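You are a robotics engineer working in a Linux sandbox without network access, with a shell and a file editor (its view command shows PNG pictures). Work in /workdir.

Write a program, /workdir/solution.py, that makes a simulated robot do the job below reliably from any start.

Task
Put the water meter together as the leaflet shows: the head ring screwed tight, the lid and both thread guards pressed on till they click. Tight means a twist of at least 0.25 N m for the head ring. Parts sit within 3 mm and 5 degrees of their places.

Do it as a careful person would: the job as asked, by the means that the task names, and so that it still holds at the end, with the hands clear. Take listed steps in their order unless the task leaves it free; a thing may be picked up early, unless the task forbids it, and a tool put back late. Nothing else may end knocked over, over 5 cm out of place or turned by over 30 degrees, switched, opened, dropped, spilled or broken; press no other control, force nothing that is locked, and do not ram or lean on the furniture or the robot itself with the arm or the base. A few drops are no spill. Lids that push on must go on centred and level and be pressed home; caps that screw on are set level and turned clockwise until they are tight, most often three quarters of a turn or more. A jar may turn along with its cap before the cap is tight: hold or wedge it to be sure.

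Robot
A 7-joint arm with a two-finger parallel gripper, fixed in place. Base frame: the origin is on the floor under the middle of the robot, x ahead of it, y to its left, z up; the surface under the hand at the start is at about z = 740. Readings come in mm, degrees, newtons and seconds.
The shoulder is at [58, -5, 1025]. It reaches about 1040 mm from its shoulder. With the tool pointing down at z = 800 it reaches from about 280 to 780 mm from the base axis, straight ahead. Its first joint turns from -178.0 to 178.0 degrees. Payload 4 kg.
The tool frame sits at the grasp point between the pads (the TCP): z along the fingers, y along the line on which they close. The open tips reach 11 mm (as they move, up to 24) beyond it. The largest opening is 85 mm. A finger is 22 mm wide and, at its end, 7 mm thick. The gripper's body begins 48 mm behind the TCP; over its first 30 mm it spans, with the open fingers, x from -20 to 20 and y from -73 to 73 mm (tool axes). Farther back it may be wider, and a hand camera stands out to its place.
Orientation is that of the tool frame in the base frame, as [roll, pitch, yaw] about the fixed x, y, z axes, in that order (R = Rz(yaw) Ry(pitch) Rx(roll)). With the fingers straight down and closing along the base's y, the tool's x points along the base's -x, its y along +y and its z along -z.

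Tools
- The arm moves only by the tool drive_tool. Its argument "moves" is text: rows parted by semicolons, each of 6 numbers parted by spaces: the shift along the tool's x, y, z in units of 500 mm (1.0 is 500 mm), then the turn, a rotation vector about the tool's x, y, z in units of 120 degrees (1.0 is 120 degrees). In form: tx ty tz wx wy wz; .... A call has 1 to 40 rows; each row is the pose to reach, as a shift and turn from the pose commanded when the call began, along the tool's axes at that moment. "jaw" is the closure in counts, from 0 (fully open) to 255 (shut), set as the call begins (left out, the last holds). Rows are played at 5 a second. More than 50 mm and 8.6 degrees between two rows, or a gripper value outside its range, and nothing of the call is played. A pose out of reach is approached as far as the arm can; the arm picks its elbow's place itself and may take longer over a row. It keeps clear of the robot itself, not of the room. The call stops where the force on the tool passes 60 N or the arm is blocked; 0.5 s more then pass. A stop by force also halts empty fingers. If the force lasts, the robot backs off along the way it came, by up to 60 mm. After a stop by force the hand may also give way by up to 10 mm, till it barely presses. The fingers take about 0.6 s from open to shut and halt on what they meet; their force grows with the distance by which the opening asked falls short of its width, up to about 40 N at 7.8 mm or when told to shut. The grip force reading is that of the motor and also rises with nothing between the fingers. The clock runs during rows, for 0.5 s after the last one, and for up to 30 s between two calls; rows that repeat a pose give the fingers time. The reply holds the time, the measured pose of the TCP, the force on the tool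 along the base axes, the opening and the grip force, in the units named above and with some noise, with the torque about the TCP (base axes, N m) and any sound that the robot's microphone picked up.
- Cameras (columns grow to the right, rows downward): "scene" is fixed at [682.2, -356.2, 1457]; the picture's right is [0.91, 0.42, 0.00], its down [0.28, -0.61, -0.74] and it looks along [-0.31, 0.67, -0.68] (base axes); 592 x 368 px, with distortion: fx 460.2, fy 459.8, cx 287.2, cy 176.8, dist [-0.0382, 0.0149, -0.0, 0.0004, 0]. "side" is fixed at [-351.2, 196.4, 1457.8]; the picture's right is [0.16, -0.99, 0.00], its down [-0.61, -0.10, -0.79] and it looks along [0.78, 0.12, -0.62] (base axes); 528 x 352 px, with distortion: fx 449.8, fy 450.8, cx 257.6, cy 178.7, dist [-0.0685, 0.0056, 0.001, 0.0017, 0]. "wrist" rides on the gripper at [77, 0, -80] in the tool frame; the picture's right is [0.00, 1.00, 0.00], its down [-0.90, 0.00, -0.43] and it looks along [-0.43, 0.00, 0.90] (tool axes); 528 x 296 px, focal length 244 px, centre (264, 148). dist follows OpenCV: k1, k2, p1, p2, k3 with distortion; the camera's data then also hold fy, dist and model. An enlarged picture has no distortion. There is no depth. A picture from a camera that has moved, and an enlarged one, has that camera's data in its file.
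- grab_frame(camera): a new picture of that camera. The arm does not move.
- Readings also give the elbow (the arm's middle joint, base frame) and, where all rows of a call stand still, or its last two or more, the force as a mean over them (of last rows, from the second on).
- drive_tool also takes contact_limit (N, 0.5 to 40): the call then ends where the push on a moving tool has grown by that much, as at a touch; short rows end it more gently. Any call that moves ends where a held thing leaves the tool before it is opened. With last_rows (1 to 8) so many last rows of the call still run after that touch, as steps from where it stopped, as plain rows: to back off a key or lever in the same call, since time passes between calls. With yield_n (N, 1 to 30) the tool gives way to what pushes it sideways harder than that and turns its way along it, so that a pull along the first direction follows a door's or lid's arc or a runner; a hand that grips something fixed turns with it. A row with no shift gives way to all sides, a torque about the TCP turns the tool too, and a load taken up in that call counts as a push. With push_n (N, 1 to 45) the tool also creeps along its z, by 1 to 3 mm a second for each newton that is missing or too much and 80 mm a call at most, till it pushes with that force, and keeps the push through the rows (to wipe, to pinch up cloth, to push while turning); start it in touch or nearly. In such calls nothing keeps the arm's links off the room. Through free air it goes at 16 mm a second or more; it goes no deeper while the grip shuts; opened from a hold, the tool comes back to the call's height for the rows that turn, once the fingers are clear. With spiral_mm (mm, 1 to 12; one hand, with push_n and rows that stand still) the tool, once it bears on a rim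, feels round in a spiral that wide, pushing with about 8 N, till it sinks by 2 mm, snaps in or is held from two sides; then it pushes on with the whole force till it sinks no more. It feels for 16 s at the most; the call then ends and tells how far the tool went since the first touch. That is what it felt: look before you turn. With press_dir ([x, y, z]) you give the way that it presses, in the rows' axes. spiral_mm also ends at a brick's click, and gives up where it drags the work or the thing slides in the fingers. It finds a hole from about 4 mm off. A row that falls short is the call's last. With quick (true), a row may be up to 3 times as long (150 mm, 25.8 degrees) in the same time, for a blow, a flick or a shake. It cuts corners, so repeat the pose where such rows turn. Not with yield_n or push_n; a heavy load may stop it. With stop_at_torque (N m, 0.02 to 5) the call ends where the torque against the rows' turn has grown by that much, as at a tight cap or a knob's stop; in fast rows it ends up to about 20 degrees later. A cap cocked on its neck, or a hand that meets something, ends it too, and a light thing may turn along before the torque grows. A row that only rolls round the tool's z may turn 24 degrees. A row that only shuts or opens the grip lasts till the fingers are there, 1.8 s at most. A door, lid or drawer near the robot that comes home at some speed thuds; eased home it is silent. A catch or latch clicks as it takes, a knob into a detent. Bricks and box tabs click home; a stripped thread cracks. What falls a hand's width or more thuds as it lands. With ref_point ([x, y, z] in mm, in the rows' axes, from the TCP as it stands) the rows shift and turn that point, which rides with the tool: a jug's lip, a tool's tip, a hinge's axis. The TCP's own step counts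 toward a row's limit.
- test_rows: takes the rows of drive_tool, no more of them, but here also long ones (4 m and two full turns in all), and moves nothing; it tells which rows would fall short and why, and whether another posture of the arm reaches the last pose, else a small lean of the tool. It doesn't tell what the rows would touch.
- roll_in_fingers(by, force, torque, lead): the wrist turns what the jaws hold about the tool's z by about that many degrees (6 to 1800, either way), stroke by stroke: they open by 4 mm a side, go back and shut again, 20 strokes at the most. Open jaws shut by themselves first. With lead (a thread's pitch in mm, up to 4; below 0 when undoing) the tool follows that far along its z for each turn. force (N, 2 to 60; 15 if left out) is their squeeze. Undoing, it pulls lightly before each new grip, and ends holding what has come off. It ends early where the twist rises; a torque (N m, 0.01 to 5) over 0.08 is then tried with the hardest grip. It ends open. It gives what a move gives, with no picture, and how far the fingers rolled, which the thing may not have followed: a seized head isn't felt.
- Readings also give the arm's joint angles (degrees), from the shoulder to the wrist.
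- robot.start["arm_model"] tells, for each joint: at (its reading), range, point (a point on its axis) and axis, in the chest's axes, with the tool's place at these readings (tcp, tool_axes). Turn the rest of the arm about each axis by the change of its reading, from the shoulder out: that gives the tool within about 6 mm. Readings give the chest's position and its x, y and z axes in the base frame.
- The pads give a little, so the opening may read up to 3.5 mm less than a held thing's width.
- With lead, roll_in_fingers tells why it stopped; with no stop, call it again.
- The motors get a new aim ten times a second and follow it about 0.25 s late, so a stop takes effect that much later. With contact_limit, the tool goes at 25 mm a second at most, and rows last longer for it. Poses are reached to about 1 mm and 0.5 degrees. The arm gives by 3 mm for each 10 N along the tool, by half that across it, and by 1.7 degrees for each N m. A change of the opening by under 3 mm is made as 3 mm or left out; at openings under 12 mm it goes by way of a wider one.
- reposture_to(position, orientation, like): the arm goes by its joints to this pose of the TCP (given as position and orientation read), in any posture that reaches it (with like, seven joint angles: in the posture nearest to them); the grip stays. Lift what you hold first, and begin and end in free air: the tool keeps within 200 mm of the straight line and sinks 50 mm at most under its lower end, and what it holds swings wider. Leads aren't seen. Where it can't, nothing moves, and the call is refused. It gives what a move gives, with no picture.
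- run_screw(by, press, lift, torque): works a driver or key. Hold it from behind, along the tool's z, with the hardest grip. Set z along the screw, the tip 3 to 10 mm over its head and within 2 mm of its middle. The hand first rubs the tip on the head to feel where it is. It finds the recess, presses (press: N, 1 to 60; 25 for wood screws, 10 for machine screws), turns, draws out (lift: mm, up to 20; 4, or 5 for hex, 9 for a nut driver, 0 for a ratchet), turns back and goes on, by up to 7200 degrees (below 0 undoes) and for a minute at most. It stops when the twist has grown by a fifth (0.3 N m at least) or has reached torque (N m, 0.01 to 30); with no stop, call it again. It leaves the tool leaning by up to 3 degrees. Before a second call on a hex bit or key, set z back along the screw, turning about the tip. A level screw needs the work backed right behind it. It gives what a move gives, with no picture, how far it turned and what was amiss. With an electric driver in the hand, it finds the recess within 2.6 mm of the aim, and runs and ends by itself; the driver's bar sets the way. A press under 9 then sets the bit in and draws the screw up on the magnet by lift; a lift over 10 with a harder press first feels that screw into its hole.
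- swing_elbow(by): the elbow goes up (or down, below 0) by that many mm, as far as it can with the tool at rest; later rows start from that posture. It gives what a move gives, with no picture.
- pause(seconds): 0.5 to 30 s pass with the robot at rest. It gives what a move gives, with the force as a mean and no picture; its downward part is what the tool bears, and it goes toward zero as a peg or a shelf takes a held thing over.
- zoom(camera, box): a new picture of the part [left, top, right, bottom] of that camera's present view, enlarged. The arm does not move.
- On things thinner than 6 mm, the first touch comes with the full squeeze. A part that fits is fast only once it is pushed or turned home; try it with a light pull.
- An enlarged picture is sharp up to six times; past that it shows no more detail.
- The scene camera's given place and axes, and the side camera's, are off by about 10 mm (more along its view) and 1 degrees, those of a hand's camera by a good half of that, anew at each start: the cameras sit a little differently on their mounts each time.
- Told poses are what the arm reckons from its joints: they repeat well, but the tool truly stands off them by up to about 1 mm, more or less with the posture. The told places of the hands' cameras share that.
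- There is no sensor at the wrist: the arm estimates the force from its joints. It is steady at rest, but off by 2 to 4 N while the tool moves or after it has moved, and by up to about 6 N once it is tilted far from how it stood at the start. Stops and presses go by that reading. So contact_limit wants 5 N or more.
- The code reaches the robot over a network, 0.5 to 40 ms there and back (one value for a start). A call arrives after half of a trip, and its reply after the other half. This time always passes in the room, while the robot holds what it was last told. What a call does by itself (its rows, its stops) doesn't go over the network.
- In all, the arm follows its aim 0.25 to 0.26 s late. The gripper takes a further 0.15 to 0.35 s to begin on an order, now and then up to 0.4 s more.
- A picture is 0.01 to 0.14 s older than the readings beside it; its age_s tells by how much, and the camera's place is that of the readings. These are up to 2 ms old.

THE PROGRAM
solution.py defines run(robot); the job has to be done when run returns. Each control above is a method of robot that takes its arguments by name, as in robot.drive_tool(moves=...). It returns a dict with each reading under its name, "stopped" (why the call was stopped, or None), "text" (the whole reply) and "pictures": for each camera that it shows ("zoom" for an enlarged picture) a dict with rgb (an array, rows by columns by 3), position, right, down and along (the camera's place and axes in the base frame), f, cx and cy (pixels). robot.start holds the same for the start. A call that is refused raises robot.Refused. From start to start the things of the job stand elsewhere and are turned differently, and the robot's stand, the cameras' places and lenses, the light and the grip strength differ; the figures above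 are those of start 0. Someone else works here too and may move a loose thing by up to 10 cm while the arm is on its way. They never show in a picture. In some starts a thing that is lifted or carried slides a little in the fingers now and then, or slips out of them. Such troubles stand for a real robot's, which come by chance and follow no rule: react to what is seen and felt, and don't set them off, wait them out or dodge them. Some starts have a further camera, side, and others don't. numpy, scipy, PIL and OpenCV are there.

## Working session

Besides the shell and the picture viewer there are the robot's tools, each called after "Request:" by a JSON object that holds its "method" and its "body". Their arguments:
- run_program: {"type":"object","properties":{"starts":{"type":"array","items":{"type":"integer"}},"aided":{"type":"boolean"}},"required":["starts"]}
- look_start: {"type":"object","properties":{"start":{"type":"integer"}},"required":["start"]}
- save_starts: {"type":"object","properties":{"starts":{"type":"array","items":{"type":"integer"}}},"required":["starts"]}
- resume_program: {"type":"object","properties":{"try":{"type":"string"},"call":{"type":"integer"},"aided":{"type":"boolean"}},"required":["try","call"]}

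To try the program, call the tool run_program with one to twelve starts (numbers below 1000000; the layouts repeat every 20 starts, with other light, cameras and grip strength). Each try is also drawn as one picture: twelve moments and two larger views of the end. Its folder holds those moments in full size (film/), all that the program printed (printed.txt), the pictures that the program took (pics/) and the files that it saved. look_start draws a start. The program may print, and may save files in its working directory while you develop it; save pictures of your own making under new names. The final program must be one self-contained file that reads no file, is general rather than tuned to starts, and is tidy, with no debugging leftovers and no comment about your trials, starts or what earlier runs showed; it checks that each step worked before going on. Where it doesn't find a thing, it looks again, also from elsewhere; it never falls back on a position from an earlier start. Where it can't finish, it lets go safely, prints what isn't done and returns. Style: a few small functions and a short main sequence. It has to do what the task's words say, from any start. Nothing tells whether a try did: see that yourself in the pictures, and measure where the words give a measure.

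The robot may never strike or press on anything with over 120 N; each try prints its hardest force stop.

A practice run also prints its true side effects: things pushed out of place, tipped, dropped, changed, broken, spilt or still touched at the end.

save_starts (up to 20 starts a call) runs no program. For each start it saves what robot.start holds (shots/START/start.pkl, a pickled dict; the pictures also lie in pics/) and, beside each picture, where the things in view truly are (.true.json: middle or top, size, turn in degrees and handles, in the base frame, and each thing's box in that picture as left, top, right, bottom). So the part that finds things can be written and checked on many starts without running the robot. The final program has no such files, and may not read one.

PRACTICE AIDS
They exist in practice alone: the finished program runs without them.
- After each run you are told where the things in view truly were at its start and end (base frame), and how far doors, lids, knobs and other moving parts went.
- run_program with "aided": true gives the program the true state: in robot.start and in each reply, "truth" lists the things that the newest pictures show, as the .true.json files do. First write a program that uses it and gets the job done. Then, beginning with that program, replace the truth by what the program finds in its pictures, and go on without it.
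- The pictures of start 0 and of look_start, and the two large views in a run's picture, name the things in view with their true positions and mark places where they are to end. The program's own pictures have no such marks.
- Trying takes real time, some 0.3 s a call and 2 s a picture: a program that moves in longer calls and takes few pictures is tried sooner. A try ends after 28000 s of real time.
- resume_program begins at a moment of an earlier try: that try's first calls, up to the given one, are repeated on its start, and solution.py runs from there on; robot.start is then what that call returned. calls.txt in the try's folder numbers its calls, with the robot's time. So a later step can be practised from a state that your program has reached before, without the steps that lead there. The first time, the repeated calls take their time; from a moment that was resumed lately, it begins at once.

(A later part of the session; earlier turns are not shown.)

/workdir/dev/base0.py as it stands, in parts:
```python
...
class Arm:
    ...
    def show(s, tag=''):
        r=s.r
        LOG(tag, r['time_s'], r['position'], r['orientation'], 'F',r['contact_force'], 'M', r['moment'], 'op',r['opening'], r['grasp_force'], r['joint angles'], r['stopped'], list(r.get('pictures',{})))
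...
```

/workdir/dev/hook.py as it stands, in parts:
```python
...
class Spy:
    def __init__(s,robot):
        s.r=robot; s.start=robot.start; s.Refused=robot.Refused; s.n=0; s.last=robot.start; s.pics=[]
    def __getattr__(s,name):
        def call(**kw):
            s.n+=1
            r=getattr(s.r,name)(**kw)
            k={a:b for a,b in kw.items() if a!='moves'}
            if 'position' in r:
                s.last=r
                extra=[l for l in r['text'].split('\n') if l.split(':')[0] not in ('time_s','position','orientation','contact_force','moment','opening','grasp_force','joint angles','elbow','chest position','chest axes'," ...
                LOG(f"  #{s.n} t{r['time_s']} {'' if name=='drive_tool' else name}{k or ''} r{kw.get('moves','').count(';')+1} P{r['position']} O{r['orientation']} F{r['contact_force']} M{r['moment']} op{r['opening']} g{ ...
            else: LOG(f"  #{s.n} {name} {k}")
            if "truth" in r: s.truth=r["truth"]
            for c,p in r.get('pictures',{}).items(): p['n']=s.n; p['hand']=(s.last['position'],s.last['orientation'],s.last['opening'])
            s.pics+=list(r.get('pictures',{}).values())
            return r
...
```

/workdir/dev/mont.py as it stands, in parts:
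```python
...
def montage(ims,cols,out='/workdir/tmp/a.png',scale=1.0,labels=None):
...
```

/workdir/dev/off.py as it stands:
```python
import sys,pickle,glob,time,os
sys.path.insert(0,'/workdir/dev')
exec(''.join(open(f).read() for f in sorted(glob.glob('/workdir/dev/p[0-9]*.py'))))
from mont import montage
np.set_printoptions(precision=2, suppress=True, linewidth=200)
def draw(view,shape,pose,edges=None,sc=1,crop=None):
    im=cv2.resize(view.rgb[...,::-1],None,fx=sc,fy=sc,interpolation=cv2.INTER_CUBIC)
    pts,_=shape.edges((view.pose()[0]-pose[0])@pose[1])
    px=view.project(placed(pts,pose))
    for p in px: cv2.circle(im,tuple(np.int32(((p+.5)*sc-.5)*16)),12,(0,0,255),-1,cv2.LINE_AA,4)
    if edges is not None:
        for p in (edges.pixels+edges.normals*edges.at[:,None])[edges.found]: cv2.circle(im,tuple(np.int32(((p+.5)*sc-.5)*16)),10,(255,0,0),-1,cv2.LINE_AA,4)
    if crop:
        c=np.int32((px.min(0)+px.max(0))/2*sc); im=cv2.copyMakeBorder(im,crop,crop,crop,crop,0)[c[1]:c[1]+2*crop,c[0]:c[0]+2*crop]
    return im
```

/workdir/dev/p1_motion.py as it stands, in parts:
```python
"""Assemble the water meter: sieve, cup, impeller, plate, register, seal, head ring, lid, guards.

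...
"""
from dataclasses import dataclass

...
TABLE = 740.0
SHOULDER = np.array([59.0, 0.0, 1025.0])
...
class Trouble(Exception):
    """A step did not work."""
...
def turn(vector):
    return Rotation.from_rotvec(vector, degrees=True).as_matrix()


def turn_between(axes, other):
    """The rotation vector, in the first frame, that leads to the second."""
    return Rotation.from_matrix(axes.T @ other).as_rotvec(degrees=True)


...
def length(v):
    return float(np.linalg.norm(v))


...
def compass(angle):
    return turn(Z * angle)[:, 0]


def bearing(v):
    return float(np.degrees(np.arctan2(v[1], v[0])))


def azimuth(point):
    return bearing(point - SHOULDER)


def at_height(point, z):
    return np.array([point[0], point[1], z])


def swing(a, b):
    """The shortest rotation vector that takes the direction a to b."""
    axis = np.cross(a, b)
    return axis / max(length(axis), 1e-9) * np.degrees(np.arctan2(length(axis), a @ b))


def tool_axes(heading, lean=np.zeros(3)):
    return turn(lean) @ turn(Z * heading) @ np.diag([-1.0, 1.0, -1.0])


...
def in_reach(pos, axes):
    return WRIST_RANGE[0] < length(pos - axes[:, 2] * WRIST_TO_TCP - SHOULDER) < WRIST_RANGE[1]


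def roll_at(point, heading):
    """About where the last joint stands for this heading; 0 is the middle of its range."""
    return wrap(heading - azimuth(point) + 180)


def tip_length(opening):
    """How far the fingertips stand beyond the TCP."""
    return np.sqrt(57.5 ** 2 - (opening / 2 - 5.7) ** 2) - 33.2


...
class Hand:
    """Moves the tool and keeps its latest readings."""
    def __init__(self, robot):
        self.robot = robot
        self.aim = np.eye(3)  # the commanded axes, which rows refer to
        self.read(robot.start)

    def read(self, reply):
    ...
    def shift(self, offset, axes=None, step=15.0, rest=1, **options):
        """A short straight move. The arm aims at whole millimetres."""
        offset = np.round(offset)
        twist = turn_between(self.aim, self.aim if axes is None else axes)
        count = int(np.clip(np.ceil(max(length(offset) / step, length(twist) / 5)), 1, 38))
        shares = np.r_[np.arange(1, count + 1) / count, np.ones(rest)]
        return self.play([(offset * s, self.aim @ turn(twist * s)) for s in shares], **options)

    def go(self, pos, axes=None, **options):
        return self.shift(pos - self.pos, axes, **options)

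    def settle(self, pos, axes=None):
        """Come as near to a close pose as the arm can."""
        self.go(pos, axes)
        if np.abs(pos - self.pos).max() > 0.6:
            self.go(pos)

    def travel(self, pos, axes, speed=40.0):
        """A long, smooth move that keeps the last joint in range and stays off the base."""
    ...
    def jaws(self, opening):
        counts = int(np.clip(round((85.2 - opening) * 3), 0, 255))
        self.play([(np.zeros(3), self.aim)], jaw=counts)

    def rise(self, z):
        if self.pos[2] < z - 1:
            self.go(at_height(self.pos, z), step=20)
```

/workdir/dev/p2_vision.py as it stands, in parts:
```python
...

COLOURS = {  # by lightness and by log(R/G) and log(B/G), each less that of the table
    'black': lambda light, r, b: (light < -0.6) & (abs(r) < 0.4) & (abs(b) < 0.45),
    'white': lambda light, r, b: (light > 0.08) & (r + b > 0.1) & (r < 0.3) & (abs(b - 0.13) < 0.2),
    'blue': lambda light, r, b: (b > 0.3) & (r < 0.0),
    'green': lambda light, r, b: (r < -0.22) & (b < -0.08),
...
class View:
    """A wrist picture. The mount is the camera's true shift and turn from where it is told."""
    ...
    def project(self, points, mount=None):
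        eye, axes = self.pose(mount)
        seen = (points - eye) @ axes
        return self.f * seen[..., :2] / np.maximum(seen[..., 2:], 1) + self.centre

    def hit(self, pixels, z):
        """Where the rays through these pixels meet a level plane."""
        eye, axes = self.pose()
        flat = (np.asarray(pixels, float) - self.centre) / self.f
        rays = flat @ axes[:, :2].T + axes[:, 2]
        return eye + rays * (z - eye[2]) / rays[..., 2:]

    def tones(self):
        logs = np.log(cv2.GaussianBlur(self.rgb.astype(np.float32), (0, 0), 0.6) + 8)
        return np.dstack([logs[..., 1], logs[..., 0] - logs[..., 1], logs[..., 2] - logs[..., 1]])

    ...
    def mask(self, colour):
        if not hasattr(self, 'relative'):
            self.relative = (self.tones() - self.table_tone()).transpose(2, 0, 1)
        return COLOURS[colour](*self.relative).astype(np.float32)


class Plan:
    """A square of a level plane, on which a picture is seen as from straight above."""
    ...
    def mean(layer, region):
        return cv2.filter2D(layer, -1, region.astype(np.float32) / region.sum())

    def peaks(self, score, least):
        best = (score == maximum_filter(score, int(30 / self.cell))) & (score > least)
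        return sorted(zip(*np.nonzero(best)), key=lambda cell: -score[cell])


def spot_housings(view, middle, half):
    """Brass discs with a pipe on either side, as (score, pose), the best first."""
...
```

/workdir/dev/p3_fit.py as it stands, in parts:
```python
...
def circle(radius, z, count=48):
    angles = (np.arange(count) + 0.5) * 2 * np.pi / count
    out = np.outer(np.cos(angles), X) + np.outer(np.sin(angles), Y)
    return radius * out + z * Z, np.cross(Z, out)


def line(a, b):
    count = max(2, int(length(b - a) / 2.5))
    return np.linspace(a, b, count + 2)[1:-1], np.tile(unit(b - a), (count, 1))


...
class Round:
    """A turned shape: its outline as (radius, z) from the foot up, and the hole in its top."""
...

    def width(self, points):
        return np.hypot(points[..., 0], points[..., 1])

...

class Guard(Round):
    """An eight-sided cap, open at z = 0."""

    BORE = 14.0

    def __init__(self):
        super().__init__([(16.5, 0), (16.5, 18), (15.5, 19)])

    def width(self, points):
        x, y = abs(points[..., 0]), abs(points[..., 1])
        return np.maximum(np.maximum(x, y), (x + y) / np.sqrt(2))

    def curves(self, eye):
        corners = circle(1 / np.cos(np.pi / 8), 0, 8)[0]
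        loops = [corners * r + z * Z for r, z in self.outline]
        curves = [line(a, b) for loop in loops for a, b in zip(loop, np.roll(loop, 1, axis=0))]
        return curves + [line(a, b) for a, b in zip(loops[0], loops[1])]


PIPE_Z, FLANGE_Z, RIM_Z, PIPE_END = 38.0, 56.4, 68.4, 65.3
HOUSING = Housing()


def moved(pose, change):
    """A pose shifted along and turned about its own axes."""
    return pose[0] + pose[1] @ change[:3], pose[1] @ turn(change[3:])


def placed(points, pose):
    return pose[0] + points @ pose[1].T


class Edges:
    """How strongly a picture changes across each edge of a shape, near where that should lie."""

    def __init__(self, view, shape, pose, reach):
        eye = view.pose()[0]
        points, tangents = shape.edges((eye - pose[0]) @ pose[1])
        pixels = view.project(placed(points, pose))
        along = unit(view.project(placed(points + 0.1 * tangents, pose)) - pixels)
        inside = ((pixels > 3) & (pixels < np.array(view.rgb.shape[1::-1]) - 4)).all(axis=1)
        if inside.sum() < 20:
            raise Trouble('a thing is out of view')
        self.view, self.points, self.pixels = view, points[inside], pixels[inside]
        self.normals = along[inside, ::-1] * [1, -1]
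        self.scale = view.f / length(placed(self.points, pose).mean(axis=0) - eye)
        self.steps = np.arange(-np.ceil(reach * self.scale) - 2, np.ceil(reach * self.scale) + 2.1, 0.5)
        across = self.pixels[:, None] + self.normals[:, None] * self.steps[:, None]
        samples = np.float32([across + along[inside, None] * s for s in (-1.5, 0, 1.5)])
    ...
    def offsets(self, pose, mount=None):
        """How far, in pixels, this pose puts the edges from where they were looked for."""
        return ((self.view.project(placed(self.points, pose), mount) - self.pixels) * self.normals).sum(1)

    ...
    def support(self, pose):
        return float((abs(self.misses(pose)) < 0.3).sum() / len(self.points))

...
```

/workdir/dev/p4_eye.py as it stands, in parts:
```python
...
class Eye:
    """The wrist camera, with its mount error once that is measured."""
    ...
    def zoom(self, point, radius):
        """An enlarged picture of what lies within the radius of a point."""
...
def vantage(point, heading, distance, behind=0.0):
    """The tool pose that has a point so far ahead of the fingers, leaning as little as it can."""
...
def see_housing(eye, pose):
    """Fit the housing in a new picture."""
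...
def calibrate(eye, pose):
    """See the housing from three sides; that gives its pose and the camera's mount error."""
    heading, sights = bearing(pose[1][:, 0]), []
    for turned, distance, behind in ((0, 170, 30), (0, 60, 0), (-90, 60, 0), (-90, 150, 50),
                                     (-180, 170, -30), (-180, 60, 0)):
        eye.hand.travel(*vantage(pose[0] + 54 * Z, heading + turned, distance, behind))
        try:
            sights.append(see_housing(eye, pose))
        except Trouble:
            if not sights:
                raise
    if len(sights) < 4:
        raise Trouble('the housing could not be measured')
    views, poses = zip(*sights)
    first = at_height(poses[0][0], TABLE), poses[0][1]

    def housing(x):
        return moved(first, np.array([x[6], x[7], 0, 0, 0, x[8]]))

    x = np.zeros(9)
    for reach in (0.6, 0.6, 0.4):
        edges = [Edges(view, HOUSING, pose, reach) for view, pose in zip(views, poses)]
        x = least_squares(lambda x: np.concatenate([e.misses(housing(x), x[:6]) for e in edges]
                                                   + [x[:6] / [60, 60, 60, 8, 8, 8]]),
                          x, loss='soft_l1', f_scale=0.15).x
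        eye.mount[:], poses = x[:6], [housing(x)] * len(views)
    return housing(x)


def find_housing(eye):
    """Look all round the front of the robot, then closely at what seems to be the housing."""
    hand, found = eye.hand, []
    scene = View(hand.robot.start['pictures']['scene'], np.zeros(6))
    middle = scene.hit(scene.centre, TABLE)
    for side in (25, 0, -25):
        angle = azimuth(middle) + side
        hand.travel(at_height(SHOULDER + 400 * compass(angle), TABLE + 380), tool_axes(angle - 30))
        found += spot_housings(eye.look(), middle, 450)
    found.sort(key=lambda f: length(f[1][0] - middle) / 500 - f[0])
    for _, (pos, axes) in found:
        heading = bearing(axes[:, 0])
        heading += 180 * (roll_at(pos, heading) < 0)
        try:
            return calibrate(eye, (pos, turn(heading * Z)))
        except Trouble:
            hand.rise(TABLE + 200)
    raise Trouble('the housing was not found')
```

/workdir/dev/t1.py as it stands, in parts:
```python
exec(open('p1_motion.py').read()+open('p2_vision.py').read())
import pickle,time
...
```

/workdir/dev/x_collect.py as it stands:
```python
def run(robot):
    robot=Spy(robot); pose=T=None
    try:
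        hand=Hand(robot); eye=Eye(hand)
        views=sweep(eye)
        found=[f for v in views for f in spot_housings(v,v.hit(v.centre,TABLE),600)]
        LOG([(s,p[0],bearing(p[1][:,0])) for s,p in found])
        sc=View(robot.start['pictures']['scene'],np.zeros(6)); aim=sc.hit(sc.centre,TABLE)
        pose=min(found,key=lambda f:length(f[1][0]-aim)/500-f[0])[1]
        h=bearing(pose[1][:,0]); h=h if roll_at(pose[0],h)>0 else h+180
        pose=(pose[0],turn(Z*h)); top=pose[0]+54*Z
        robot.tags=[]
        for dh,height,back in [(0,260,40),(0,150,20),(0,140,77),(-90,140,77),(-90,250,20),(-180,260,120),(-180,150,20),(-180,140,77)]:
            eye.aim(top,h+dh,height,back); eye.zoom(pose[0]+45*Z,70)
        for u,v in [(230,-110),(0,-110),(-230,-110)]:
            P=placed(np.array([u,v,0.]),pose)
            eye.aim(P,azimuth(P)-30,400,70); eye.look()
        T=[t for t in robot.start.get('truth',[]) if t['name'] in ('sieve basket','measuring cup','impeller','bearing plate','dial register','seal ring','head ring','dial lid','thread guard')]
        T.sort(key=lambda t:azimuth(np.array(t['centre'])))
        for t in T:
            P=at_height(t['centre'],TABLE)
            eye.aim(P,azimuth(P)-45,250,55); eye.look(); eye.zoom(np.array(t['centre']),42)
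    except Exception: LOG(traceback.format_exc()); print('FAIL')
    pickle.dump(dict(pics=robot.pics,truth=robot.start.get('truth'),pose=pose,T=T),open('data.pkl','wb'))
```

```bash
cd /workdir/dev
python3 - <<'E'
s=open('p1_motion.py').read()
s=s.replace("""        self.aim = np.eye(3)  # the commanded axes, which rows refer to
""","""        self.aim = np.eye(3)  # the commanded axes, which rows refer to
        self.grasp = None  # the pose of the held part in the tool frame
""")
s=s.replace('''def tool_axes(''','''def placed(points, pose):
    return pose[0] + points @ pose[1].T


def moved(pose, change):
    """A pose shifted along and turned about its own axes."""
    return placed(np.array(change[:3]), pose), pose[1] @ turn(change[3:])


def tilt(pose):
    return length(swing(Z, pose[1][:, 2]))


def tool_pose(grasp, pose):
    """Where the tool is when the part that it holds in this grasp has that pose."""
    axes = pose[1] @ grasp[1].T
    return pose[0] - axes @ grasp[0], axes


def tool_axes(''',1)
s=s.replace("def go(self, pos, axes=None, **options):\n        return self.shift(pos - self.pos, axes, **options)","def go(self, pos, axes=None, **options):\n        return self.shift(pos - self.pos, axes, **options)")
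s+='''
    def held(self):
        return placed(self.grasp[0], (self.pos, self.axes)), self.axes @ self.grasp[1]

    def hold(self, pose):
        self.grasp = (pose[0] - self.pos) @ self.axes, self.axes.T @ pose[1]
'''
open('p1_motion.py','w').write(s)

s=open('p3_fit.py').read()
a=s.index("def moved("); b=s.index("class Edges")
s=s[:a]+s[b:]
a=s.index("class Guard(Round):"); b=s.index("PIPE_Z, FLANGE_Z")
s=s[:a]+'''class Guard(Round):
    """An eight-sided cap that lies on a flat, open towards +x."""

    MOUTH = np.array([9.5, 0, 16.5]), turn(-90 * Y)

    def __init__(self):
        super().__init__([(16.5, 0), (16.5, 18), (15.5, 19)])
        self.height = 33.0

    def width(self, points):
        x, y = abs(points[..., 0]), abs(points[..., 1])
        return np.maximum(np.maximum(x, y), (x + y) / np.sqrt(2))

    def curves(self, eye):
        corners = circle(1 / np.cos(np.pi / 8), 0, 8)[0]
        loops = [corners * r + z * Z for r, z in self.outline]
        curves = [line(a, b) for loop in loops for a, b in zip(loop, np.roll(loop, 1, axis=0))]
        return curves + [line(a, b) for a, b in zip(loops[0], loops[1])]

    def edges(self, eye):
        points, tangents = super().edges((eye - self.MOUTH[0]) @ self.MOUTH[1])
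        return placed(points, self.MOUTH), tangents @ self.MOUTH[1].T


'''+s[b:]
s=s.replace('''    def width(self, points):
        return np.hypot''','''    def above(self, z):
        """What shows of the shape when it is sunk by z into another."""
        return Round([(r, max(h, z)) for r, h in self.outline], self.hole)

    def width(self, points):
        return np.hypot''')
open('p3_fit.py','w').write(s)

s=open('p2_vision.py').read()
s=s.replace("COLOURS = {  # by lightness and by log(R/G) and log(B/G), each less that of the table\n","""COLOURS = {  # by lightness and by log(R/G) and log(B/G), each less that of the table
    'table': lambda light, r, b: (light > -0.9) & (abs(r) < 0.12) & (abs(b) < 0.15),
    'wood': lambda light, r, b: (r > 0.15) & (r < 0.6) & (b < -0.1) & (b < -0.45 * r),
""")
open('p2_vision.py','w').write(s)

s=open('p4_eye.py').read()
a=s.index("def find_housing")
s=s[:a]+'''def find_housing(eye):
    """Look over the table from high up, starting where the scene camera points."""
    hand = eye.hand
    scene = View(hand.robot.start['pictures']['scene'], np.zeros(6))
    middle = scene.hit(scene.centre, TABLE)
    for side, radius in ((0, 400), (25, 400), (-25, 400), (10, 480), (-10, 480), (50, 400), (-50, 400)):
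        angle = azimuth(middle) + side
        hand.travel(at_height(SHOULDER + radius * compass(angle), TABLE + 380), tool_axes(angle - 30))
        for _, guess in spot_housings(eye.look(), middle, 420)[:3]:
            with suppress(Trouble):
                pos, axes = see_housing(eye, guess)[1]
                heading = bearing(axes[:, 0])
                heading += 180 * (roll_at(pos, heading) < 0)
                return calibrate(eye, (at_height(pos, TABLE), turn(heading * Z)))
    raise Trouble('the housing was not found')
'''
s=s.replace('''        try:
            sights.append(see_housing(eye, pose))
        except Trouble:
            if not sights:
                raise
''','''        with suppress(Trouble):
            sights.append(see_housing(eye, pose))
''').replace("vantage(pose[0] + 54 * Z","vantage(pose[0] + FLANGE_Z * Z")
open('p4_eye.py','w').write(s)
s=open('p1_motion.py').read()
s=s.replace("from dataclasses import dataclass","from contextlib import suppress\nfrom dataclasses import dataclass, replace")
open('p1_motion.py','w').write(s)
E
cat > p5_parts.py <<'E'


# ---------------------------------------------------------------- the parts

@dataclass(eq=False)
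class Part:
    name: str
    colour: str
    shape: Round
    radius: float  # at its widest
    width: float  # between the fingers
    grip: float  # height of the fingertips over its foot
    seat: float  # height of its foot over the table once it is fitted
    entry: float  # how far short of its seat it first meets the meter
    slack: float = 2.5  # how far short of its seat it may stop before it is screwed or pressed
    squeeze: float = 3.0


SIEVE = Part('sieve basket', 'black', Round([(21, 0), (21, 25)], 19), 21, 42, 17.5, 52, 17)
CUP = Part('measuring cup', 'white', Round([(18, 0), (18, 31)], 16), 18, 36, 23.5, 55, 22)
IMPELLER = Part('impeller', 'orange', Round([(6, 32), (6, 47)]), 14.5, 12, 33, 58, 28)
PLATE = Part('bearing plate', 'green', Round([(20, 4), (20, 14)], 6.5), 20, 40, 4, 82, 23)
REGISTER = Part('dial register', 'white', Round([(20.5, 0), (20.5, 23), (19.5, 24)]), 20.5, 41, 6, 96, 9)
SEAL = Part('seal ring', 'red', Round([(28.5, 0), (28.5, 5)], 24.7), 28.5, 6, 1, FLANGE_Z, 64, squeeze=6)
HEAD = Part('head ring', 'gold', Round([(28.5, 0), (28.5, 20), (25, 24), (25, 62), (24, 63)], 17),
            28.5, 50, 36, 61, 59, slack=9)
LID = Part('dial lid', 'blue', Round([(28, 0), (28, 10), (26.3, 12)]), 28, 56, 2, 117, 7, slack=4)
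GUARD = Part('thread guard', 'yellow', Guard(), 18, 33, 5, PIPE_Z - 16.5, 14.5, slack=12, squeeze=9)
GUARDS = GUARD, replace(GUARD, name='second thread guard')
PARTS = SIEVE, CUP, IMPELLER, PLATE, REGISTER, SEAL, HEAD, LID, *GUARDS
SEAL_REST = 10.0  # the height of the wooden rest on which the seal is laid out


def spot(view, part, middle, half):
    """Places where a patch of the part's colour and size lies on the table, the best first."""
    height = SEAL_REST if part is SEAL else 0.6 * part.shape.height
    plan = Plan(view, at_height(middle, TABLE + height), half, 2.0)
    colour, table = plan.draw(view.mask(part.colour)), plan.draw(view.mask('table'))
    out = np.hypot(*plan.offsets(part.radius + 20)) - part.radius
    patch, around = out < -2, (out > 8) & (out < 20)
    if part is SEAL:
        patch, around = abs(out + 2) < 3, around | (out < -9)
    score = plan.mean(colour, patch) - plan.mean(colour, around)
    score *= plan.mean(table, around) > 0.25
    return [at_height(plan.points[cell], TABLE) for cell in plan.peaks(score, 0.2)]


def looks_like(view, part, pose):
    """Whether the part's top has the right colour; only the register has a dark counter."""
    shape = part.shape
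    rim = circle((shape.outline[-1, 0] + shape.hole) / 2 if shape.hole else 5, shape.height)[0]
    if part is REGISTER:
        face = np.vstack([circle(r, shape.height)[0] for r in (4, 7, 10, 13)])
        light = view.sample(view.smooth[..., 1], placed(face, pose))
        if np.percentile(light, 6) > 0.8 * np.median(light):
            return False
        rim = circle(17, shape.height)[0]
    return view.sample(view.mask(part.colour), placed(rim, pose)).mean() > 0.3


def measure(eye, part, guess, freedom, shape=None, spins=(0,)):
    """Fit the part in an enlarged picture; it must show its edges and its colour."""
    size = np.hypot(part.radius, part.shape.height / 2) + max(freedom[:3]) + 4
    view = eye.zoom(placed(part.shape.height / 2 * Z, guess), size)
    fits = [fit(view, shape or part.shape, moved(guess, [0, 0, 0, 0, 0, spin]), freedom) for spin in spins]
    pose, edges = max(fits, key=lambda f: f[1].support(f[0]))
    if edges.support(pose) < (0.4 if part is SEAL else 0.55) or not looks_like(view, part, pose):
        raise Trouble(f'the {part.name} is not where it was expected')
    return pose


def measure_loose(eye, part, place):
    """The pose of a part that stands near this place on the table."""
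    if part is SEAL:
        return measure(eye, part, (place + 6 * Z, np.eye(3)), [8, 8, 8, 0, 0, 0])
    if part in GUARDS:
        return measure(eye, part, (place, np.eye(3)), [7, 7, 1, 0, 0, 16], spins=range(0, 180, 30))
    return measure(eye, part, (place, np.eye(3)), [10, 10, 1, 0, 0, 0])


def rest_direction(eye, pose):
    """The compass direction of the wooden rest under the seal, or None if there is none."""
    view = eye.zoom(pose[0], 45)
    bar = np.array([[x, y, 3] for x in range(-20, 21, 4) for y in (-4, 0, 4)], float)
    wood = view.mask('wood')
    shares = {angle: view.sample(wood, placed(bar, (pose[0], turn(angle * Z)))).mean()
              for angle in range(0, 180, 3)}
    best = [2 * angle for angle, share in shares.items() if share > max(0.4, max(shares.values()) - 0.1)]
    return bearing(sum(map(compass, best))) / 2 if best else None


def mouth_contrast(eye, pose):
    """How plainly a bore shows in the -x end of a guard."""
    view = eye.zoom(pose[0] + 16 * Z, 28)
    end = moved(pose, [-9.5, 0, 16.5, 0, 90, 0])
    rings = [view.sample(view.smooth.sum(axis=2), placed(circle(r, 0)[0], end)) for r in (11.5, 14.8)]
    return float(np.mean(abs(rings[0] - rings[1])))
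E
python3 - <<'E'
s=open('p2_vision.py').read()
s=s.replace('''    def tones(self):''','''    def sample(self, image, points):
        return map_coordinates(image, self.project(points)[:, ::-1].T, order=1)

    def tones(self):''')
open('p2_vision.py','w').write(s)
E
cat > p6_bench.py <<'E'


# ---------------------------------------------------------------- the bench

def hand_points(opening):
    """Points on the outside of the fingers, the camera and the gripper's box, in the tool frame."""
    finger = (11, 0, 0), (11, 7, 0), (11, 14, 10), (14, 14, 35), (14, 32, 42), (19, 32, 65)
    points = [(way * x, side * (opening / 2 + y), tip_length(opening) - back)
              for x, y, back in finger for side in (1, -1) for way in (1, 0, -1)]
    points += [(x, y, z) for x, z in ((97, -80), (68, -72), (-56, -90), (-34, -90)) for y in (-30, 0, 30)]
    return np.array(points)


def grasp_of(part, pitch, side=0):
    """The part's pose in the tool frame; the seal is taken by its wall, on one side."""
    axes = tool_axes(0) @ turn(pitch * Y)
    low_corner = 11 * abs(np.sin(np.radians(pitch))) if part.grip < 7 else 0
    tips = (part.grip + low_corner) * Z + side * 25.2 * Y
    return tip_length(part.width) * Z - tips @ axes, axes.T


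class Bench:
    """What is known of the housing, the loose parts and the leaflet, and safe ways between them."""

    def __init__(self, hand):
        self.hand, self.eye = hand, Eye(hand)
        self.housing = find_housing(self.eye)
        self.top = TABLE + RIM_Z  # of the meter as built so far
        self.places = {}
        self.paper = np.zeros((201, 201), np.uint8)
        self.leaflet = np.zeros((0, 4))
        pos, axes = self.housing
        self.back = axes[:, 1] * np.sign(axes[:, 1] @ (pos - SHOULDER))

    def move(self, pos, axes, speed=40.0):
        """Go up, across and down, by way of the front where a place lies beside the leaflet."""
        hand = self.hand
        safe = self.top + 15 + (hand.pos[2] - hand.held()[0][2] if hand.grasp else 25)
        hand.rise(safe)
        stops = [(hand.pos, hand.aim), (at_height(pos, max(pos[2], safe)), axes)]
        if length((pos - hand.pos)[:2]) > 120:
            for point, turned in stops:
                behind = (point - self.housing[0]) @ self.back
                if behind > 90 and point[2] < TABLE + 300:
                    hand.travel(point - self.back * (behind - 30), turned, speed)
        hand.travel(*stops[1], speed)
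        if pos[2] < safe:
            hand.go(pos)

    def note_leaflet(self, view):
        """Add the white sheet behind the housing; it slopes up from its edge."""
        plan = Plan(view, self.housing[0], 500, 5)
        white = (plan.draw(view.mask('white')) > 0.5) & ((plan.points - self.housing[0]) @ self.back > 40)
        self.paper |= cv2.morphologyEx(np.uint8(white), cv2.MORPH_OPEN, np.ones((2, 2)))
        sheet = cv2.morphologyEx(self.paper, cv2.MORPH_CLOSE, np.ones((5, 5)))
        count, labels, stats, _ = cv2.connectedComponentsWithStats(sheet)
        sheet = (stats[labels, cv2.CC_STAT_AREA] > 300) & (labels > 0)
        depth = 5 * distance_transform_edt(binary_fill_holes(sheet))[::2, ::2]
        points = plan.points[::2, ::2][depth > 0]
        self.leaflet = np.c_[points[:, :2], TABLE + 1.45 * depth[depth > 0], np.full(len(points), 5)]

    def obstacles(self, part):
        """Upright cylinders, as x, y, top and radius, of all but this part."""
        things = [[*self.housing[0][:2], self.top, 29]]
        things += [[*placed(x * X, self.housing)[:2], TABLE + 55, 17] for x in (-55, -35, 35, 55)]
        things += [[*pose[0][:2], pose[0][2] + other.shape.height, other.radius + 1]
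                   for other, pose in self.places.items() if other is not part]
        return np.vstack([things, self.leaflet])

    def choose_grasp(self, part, pose, spins):
        """The part's pose, spun about its axis, and the reachable grasp with most room."""
        things = self.obstacles(part)
        things = things[np.linalg.norm(things[:, :2] - pose[0][:2], axis=1) < 190]
        body, options = hand_points(part.width + 14), []
        for spin, pitch, side in product(spins, range(-30, 31, 5), (1, -1) if part is SEAL else (0,)):
            spun, grasp = moved(pose, [0, 0, 0, 0, 0, spin]), grasp_of(part, pitch, side)
            pos, axes = tool_pose(grasp, spun)
            if in_reach(pos, axes) and in_reach(pos + (self.top + 15 - TABLE) * Z, axes):
                points = placed(body, (pos, axes))[:, None]
                gaps = np.linalg.norm(points[..., :2] - things[:, :2], axis=2) - things[:, 3]
                room = np.maximum(gaps, points[..., 2] - things[:, 2]).min(initial=15)
                effort = 0.4 * abs(pitch) + 0.01 * abs(roll_at(pos, bearing(spun[1][:, 0])) - 45)
                options.append((room + 2 * min(room - 4, 0) - effort, spun, grasp))
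        if not options:
            raise Trouble(f'the {part.name} is out of reach')
        return max(options, key=lambda option: option[0])[1:]

    def scan(self, point, parts, distance=300, turned=-45):
        """Look down on a point and note which of these parts are to be seen."""
        self.move(*vantage(point, azimuth(point) + turned, distance, 40))
        view = self.eye.look()
        self.note_leaflet(view)
        for part in parts:
            taken = [pose[0] for other, pose in self.places.items() if other.shape is part.shape]
            for place in spot(view, part, self.housing[0], 500)[:4]:
                if part not in self.places and all(length((place - p)[:2]) > 30 for p in taken + [self.housing[0]]):
                    with suppress(Trouble):
                        self.places[part] = measure_loose(self.eye, part, place)

    def survey(self, parts, first=()):
        """Look for these parts from one place after another until all are found."""
        along = self.housing[1][:, 0]
        stops = [(point, 230, -45) for point in first]
        for turned, behind, steps in ((-45, -20, (0, 230, -230)), (-135, 20, (-120, 120)),
                                      (-90, -60, (350, 0, -350))):
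            stops += [(self.housing[0] + step * along + behind * self.back, 320, turned) for step in steps]
        for point, distance, turned in stops:
            missing = [part for part in parts if part not in self.places]
            if missing:
                with suppress(Trouble):
                    self.scan(point, missing, distance, turned)
E
cat > p7_steps.py <<'E'


# ---------------------------------------------------------------- handling a part

def grasp_spins(bench, part):
    """Look at a part that can be taken from certain sides only; give those sides as spins."""
    eye, pose = bench.eye, bench.places[part]
    if part is SEAL:
        direction = rest_direction(eye, pose)
        if direction is not None:
            return [direction - bearing(pose[1][:, 0]) + spin for spin in (0, 180)]
    return range(0, 360, 10)


def find_mouth(bench, part):
    """Look at both ends of a guard and note its pose with the open one ahead."""
    pose, ends = bench.places[part], []
    for spin in (0, 180):
        pose = moved(pose, [0, 0, 0, 0, 0, spin])
        bench.move(*vantage(pose[0] + 16 * Z, bearing(pose[1][:, 0]), 100, -15))
        pose = measure(bench.eye, part, pose, [4, 4, 2, 0, 0, 10])
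        ends.append((mouth_contrast(bench.eye, pose), pose))
    bench.places[part] = min(ends, key=lambda end: end[0])[1]


def check_grip(hand, part):
    if abs(hand.opening - part.width) > 2.4 or hand.reply['grasp_force'] < 6:
        raise Trouble(f'the {part.name} is not in the fingers')


def pick(bench, part):
    """Come down on the part, checking all the way that it is still there, and grip it."""
    hand, eye = bench.hand, bench.eye
    spins = range(0, 360, 10)
    if part in GUARDS:
        find_mouth(bench, part)
        spins = [0]
    if part is SEAL:
        place = bench.places[part][0]
        bench.move(*vantage(place, azimuth(place) - 90, 150, 30))
        spins = grasp_spins(bench, part)
    pose, grasp = bench.choose_grasp(part, bench.places[part], spins)
    hand.jaws(part.width + (10 if part is SEAL else 14))
    pos, axes = tool_pose(grasp, pose)
    bench.move(pos + 70 * Z, axes)
    for height in (part.shape.height - part.grip + 12, 0, None):
        seen = measure(eye, part, pose, [4, 4, 2, 0, 0, 6 * (part in GUARDS)])
        pose = at_height(seen[0], seen[0][2] if part is SEAL else TABLE), seen[1]
        if height is not None:
            pos, axes = tool_pose(grasp, pose)
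            if hand.go(pos + height * Z, axes, contact_limit=6):
                raise Trouble(f'the fingers met something at the {part.name}')
    hand.hold(pose)
    hand.grasp[0][1] = grasp[0][1]
    hand.jaws(part.width - part.squeeze)
    check_grip(hand, part)


def see_held(bench, part):
    """Measure how the part sits in the fingers."""
    check_grip(bench.hand, part)
    bench.hand.hold(measure(bench.eye, part, bench.hand.held(), [4, 1, 5, 2, 8, 2 * (part in GUARDS)]))


def align(bench, part, pose):
    for _ in range(2):
        see_held(bench, part)
        bench.hand.settle(*tool_pose(bench.hand.grasp, pose))


def carry(bench, part, pose):
    bench.move(*tool_pose(bench.hand.grasp, pose), speed=25)
    check_grip(bench.hand, part)


def insert(bench, part, seat, way):
    """Feed the held part gently along -way to its seat, trying round about where it catches."""
    hand = bench.hand
    across = np.cross(way, seat[1][:, 1]), seat[1][:, 1]
    for a, b in ((0, 0), (0, 0), (1, 0), (-1, 0), (0, 1), (0, -1)):
        align(bench, part, (seat[0] + (part.entry + 3) * way + a * across[0] + b * across[1], seat[1]))
        hand.shift(-(part.entry + 4.5) * way, step=3, contact_limit=6)
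        check_grip(hand, part)
        short = (hand.held()[0] - seat[0]) @ way
        if short < part.slack:
            return
        hand.shift((part.entry + 4 - short) * way, step=5)
    raise Trouble(f'the {part.name} does not go in')


def release(hand, part, lift=45):
    hand.jaws(part.width + 12)
    hand.grasp = None
    hand.shift(lift * Z, step=10)


def press(hand, way):
    """Push along -way, harder step by step, until it clicks."""
    start, rest = hand.pos, hand.force @ way
    while 'click' not in hand.reply['text'] and hand.force @ way - rest < 48 and (start - hand.pos) @ way < 20:
        hand.shift(-3 * way, step=1.5)
    clicked = 'click' in hand.reply['text']
    hand.shift(way * max(0, hand.force @ way - rest) * 0.5, step=3)
    return clicked


def seat_of(bench, part):
    return bench.housing[0] + part.seat * Z, bench.housing[1]


def see_seated(bench, part):
    """Check in a picture that the part sits level and down in its place."""
    seat = seat_of(bench, part)
    look = vantage(seat[0] + part.shape.height * Z, bearing(seat[1][:, 0]), 75 + 30 * (part is SEAL))
    bench.hand.go(*look)
    bench.hand.jaws(85)
    sunk = part.shape.above(part.entry) if part in (SIEVE, CUP) else None
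    pose = measure(bench.eye, part, seat, [2, 2, 4, 4, 4, 0], sunk)
    if pose[0][2] - seat[0][2] > 3 or tilt(pose) > 5:
        raise Trouble(f'the {part.name} is not down in its place')
    return pose


# ---------------------------------------------------------------- the steps

def stack(bench, part):
    """Lower a part on to the meter and let it go."""
    seat = seat_of(bench, part)
    carry(bench, part, (at_height(seat[0], bench.top + 15), seat[1]))
    insert(bench, part, seat, Z)
    release(bench.hand, part)


def slip_on_seal(bench, part):
    """No finger fits between the seal and the stack, so the seal slides down by itself."""
    pos, axes = bench.housing
    carry(bench, part, (at_height(pos, bench.top + 15), axes))
    align(bench, part, (at_height(pos, bench.top + 1.5), axes))
    release(bench.hand, part, 20)


def screw_tight(bench):
    hand = bench.hand
    hand.jaws(HEAD.width + 14)
    pos, axes = tool_pose(grasp_of(HEAD, 0), moved(seat_of(bench, HEAD), [0, 0, 6, 0, 0, 0]))
    hand.settle(pos + 45 * Z, axes)
    hand.go(pos, contact_limit=6)
    for _ in range(3):
        hand.read(hand.robot.roll_in_fingers(by=1440, force=20, torque=0.35, lead=2))
        if 'torque asked' in hand.reply['text']:
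            break
    else:
        raise Trouble('the head ring does not come tight')
    hand.jaws(75)
    hand.shift(45 * Z)


def press_lid(bench):
    hand = bench.hand
    hand.jaws(0)
    top = seat_of(bench, LID)[0] + (LID.shape.height + tip_length(0)) * Z
    hand.settle(top + 10 * Z, tool_axes(bearing(bench.housing[1][:, 0])))
    hand.go(top, contact_limit=6)
    clicked = press(hand, Z)
    hand.shift(30 * Z)
    if not clicked:
        LOG('NO CLICK lid')


def push_on_guard(bench, part):
    hand, (pos, axes) = bench.hand, bench.housing
    out = axes[:, 0] * (-1 if part is GUARDS[0] else 1)
    seat = pos + part.seat * Z + (PIPE_END - part.entry + 9.5) * out, turn(bearing(-out) * Z)
    carry(bench, part, (seat[0] + (part.entry + 8) * out + 10 * Z, seat[1]))
    insert(bench, part, seat, out)
    clicked = press(hand, out)
    release(hand, part)
    bench.places[part] = measure(bench.eye, part, seat, [4, 2, 2, 10, 3, 3])
    if not clicked:
        LOG('NO CLICK guard')


def recover(bench, part):
    """Put down what is still held, get clear, and look for the part anew."""
    hand, place = bench.hand, bench.places.pop(part, bench.housing)
    if hand.grasp and hand.reply['grasp_force'] > 6 and hand.opening > 2:
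        pos, axes = tool_pose(hand.grasp, (at_height(place[0], place[0][2] + 15), place[1]))
        bench.move(pos, axes, speed=25)
        hand.shift(-25 * Z, step=3, contact_limit=6)
    lost = at_height(hand.pos, TABLE)
    hand.jaws(min(hand.opening + 12, 85))
    hand.grasp = None
    bench.survey([part], first=[lost, (lost + at_height(place[0], TABLE)) / 2])


def fit_part(bench, part):
    """Fetch one part and fit it, starting over where something goes wrong."""
    for attempts_left in range(4, -1, -1):
        try:
            if part not in bench.places:
                raise Trouble(f'the {part.name} was not found')
            pick(bench, part)
            if part in GUARDS:
                return push_on_guard(bench, part)
            (slip_on_seal if part is SEAL else stack)(bench, part)
            bench.top = max(bench.top, TABLE + part.seat + part.shape.height)
            if part is HEAD:
                screw_tight(bench)
            if part is LID:
                press_lid(bench)
            see_seated(bench, part)
            del bench.places[part]
            return
        except Trouble:
            recover(bench, part)
            if not attempts_left or part not in bench.places:
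                raise


def run(robot):
    hand, todo = Hand(robot), list(PARTS)
    try:
        bench = Bench(hand)
        bench.survey(PARTS)
        while todo:
            fit_part(bench, todo[0])
            todo.pop(0)
    except (Trouble, robot.Refused) as why:
        print(f'Stopped, because {why}. Not fitted: ' + ', '.join(part.name for part in todo))
    hand.rise(TABLE + 220)
E
sed -i 's/^from scipy.ndimage import .*/from scipy.ndimage import binary_fill_holes, distance_transform_edt, map_coordinates, maximum_filter/; s/^from dataclasses import dataclass, replace/from dataclasses import dataclass, replace\nfrom itertools import product/' p1_motion.py
cat > x_log.py <<'E'
_fit,_run,_measure=fit,run,measure
G={}
def fit(view,shape,guess,freedom):
    p,e=_fit(view,shape,guess,freedom); G['cand'].append((e.support(p),p,view,shape,guess)); return p,e
def caller(): return '<'.join(f.name for f in traceback.extract_stack()[-3::-1][:4] if f.name not in('w','measure','run','_run','<module>','fit_part'))
def measure(eye,part,guess,freedom,*a,**k):
    G['cand']=[]; ok=False; R=G['robot']
    try:
        p=_measure(eye,part,guess,freedom,*a,**k); ok=True; return p
    finally:
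        if G['cand']:
            s,p,v,sh,g=max(G['cand'],key=lambda c:c[0])
            R.fits.append((len(R.pics)-1,part.name+' '+caller().split('<')[0]+('' if ok else ' NO'),p))
            T=[t for t in getattr(R,'truth0',[]) if t['name'] in part.name]
            LOG(f"see#{R.n}",'ok' if ok else 'NO',part.name,caller(),p[0],'d',(p[0]-guess[0])@guess[1],'rot',turn_between(guess[1],p[1]),'tilt',round(tilt(p),1),'sup',round(s,2),'col',looks_like(v,part,p),*[('T',t['centre'],t['tilt']) for t in T])
def _ti(self,*a): Exception.__init__(self,*a); LOG('TROUBLE',*a,caller())
Trouble.__init__=_ti
def trace(f,show=False):
    def w(*a,**k):
        if not show: LOG('==',f.__name__,*[x.name for x in a if isinstance(x,Part)],'#',G['robot'].n)
        r=f(*a,**k)
        if show: LOG('->',f.__name__,show(r,*a))
        return r
    return w
for n in ('fit_part','recover'): globals()[n]=trace(globals()[n])
calibrate=trace(calibrate,lambda r,eye,p:(r[0],round(bearing(r[1][:,0]),2),eye.mount))
mouth_contrast=trace(mouth_contrast,lambda r,*a:round(r,3))
rest_direction=trace(rest_direction,lambda r,*a:r)
press=trace(press,lambda r,*a:r)
insert=trace(insert,lambda r,b,part,seat,way:(b.hand.held()[0]-seat[0])@seat[1])
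Bench.choose_grasp=trace(Bench.choose_grasp,lambda r,*a:(round(bearing(r[0][1][:,0])),'pitch',round(turn_between(tool_axes(0),r[1][1].T)[1])))
_bi=Bench.__init__
def bi(s,h): G['bench']=s; _bi(s,h)
Bench.__init__=bi
def run(robot):
    robot=G['robot']=Spy(robot); robot.fits=[]; G['cand']=[]; t=time.time(); c=time.process_time()
    try: _run(robot); LOG('END')
    except Exception: LOG(traceback.format_exc()); print('CRASH')
    b=G['bench']; LOG('real',round(time.time()-t),'cpu',round(time.process_time()-c))
    for p in robot.pics: p['rgb']=cv2.imencode('.png',p['rgb'])[1]
    pickle.dump(dict(pics=robot.pics,truth=robot.start.get('truth'),housing=getattr(b,'housing',None),mount=b.eye.mount,fits=robot.fits,leaflet=getattr(b,'leaflet',None)),open('data.pkl','wb'))
E
sed -i 's/if "truth" in r: s.truth=r\["truth"\]/if "truth" in r: s.truth=s.truth0=r["truth"]/; s/s.last=robot.start; s.pics=\[\]/s.last=robot.start; s.pics=[]; s.truth0=[]/' hook.py
sed -i "s/            for c,p in r.get('pictures',{}).items(): p\['n'\]=s.n;/            for c,p in r.get('pictures',{}).items(): p['n']=s.n; p['truth']=s.truth0;/; s/s.pics+=list(r.get('pictures',{}).values())/s.pics+=[dict(p) for p in r.get('pictures',{}).values()]/" hook.py
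cat >> off.py <<'E'
def load(run):
    d=pickle.load(open(run+'/data.pkl','rb'))
    for p in d['pics']:
        if p['rgb'].ndim<3: p['rgb']=cv2.imdecode(p['rgb'],1)
    return d
def LOG(*a): print(*a)
E
cat > sf.py <<'E'
from off import *
# sf.py run[,run] patterns [cols]
ims=[];lab=[]
for run in sys.argv[1].split(','):
  pat=sys.argv[2].split(',') if len(sys.argv)>2 else ['']
  d=load(glob.glob(f'/workdir/runs/*{run}')[0]); parts={p.name:p.shape for p in PARTS}
  for i,tag,pose in d['fits']:
    n=d['pics'][i]['n']
    if not any((p in tag if not p.isdigit() else int(p)==n) for p in pat): continue
    sh=next((s for n,s in parts.items() if tag.startswith(n)),HOUSING)
    v=View(d['pics'][i],d['mount']); ims.append(draw(v,sh,pose,crop=150)); lab.append(f"{n} {tag}")
montage(ims[:30],int(sys.argv[3]) if len(sys.argv)>3 else 5,labels=lab)
E
./build.sh x_log.py
```

```text
1073 ../solution.py
```

Request:
{"method": "run_program", "body": {"starts": [0], "aided": true}}

```text
start 0: the program ran to its end; ended at 134 s after 178 calls; force stops 0; side effects: none; picture: runs/020_start0/film.png
truly, at the start (base frame, mm): sieve basket middle [250.0, 366.0, 752.0], turned 73.0 degrees; measuring cup middle [326.0, 639.0, 755.0], turned -177.0 degrees; impeller middle [380.0, 243.0, 763.0], turned 166.0 degrees; bearing plate middle [356.0, 390.0, 747.0], turned 27.0 degrees; dial register middle [145.0, 442.0, 752.0], turned 141.0 degrees; seal ring middle [491.0, 159.0, 752.0], turned -45.0 degrees; head ring middle [405.0, 106.0, 771.0], turned 14.0 degrees; dial lid middle [544.0, 77.0, 746.0], turned 64.0 degrees; thread guard middle [294.0, 429.0, 756.0], turned -127.0 degrees; thread guard middle [357.0, 191.0, 756.0], turned -102.0 degrees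; leaflet middle [653.0, 472.0, 873.0], turned -27.0 degrees
truly, at the end (base frame, mm): sieve basket middle [453.0, 325.0, 804.0], turned 98.0 degrees; measuring cup middle [326.0, 639.0, 755.0], turned -177.0 degrees; impeller middle [380.0, 243.0, 763.0], turned 166.0 degrees; bearing plate middle [356.0, 390.0, 747.0], turned 27.0 degrees; dial register middle [145.0, 442.0, 752.0], turned 141.0 degrees; seal ring middle [491.0, 159.0, 752.0], turned -45.0 degrees; head ring middle [405.0, 106.0, 771.0], turned 14.0 degrees; dial lid middle [544.0, 77.0, 746.0], turned 64.0 degrees; thread guard middle [294.0, 429.0, 756.0], turned -127.0 degrees; thread guard middle [357.0, 191.0, 756.0], turned -102.0 degrees; seal tin middle [56.0, 608.0, 748.0], turned -45.0 degrees; brown mailer right inner wall middle [-20.0, 677.0, 741.0], turned to 0.0 degrees (shut 90.0, open 0.0); brown mailer right wall top middle [-45.0, 702.0, 741.0], turned to 0.0 degrees (shut 90.0, open 0.0)
truly, parts that move: brown mailer right inner wall turns from 90 (shut) to 0 (open) degrees: 0 at the start, 0 to 0 on the way, 0 at the end; brown mailer right wall top turns from 90 (shut) to 0 (open) degrees: 0 at the start, 0 to 0 on the way, 0 at the end
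Stopped, because the measuring cup was not found. Not fitted: measuring cup, impeller, bearing plate, dial register, seal ring, head ring, dial lid, thread guard, second thread guard
```

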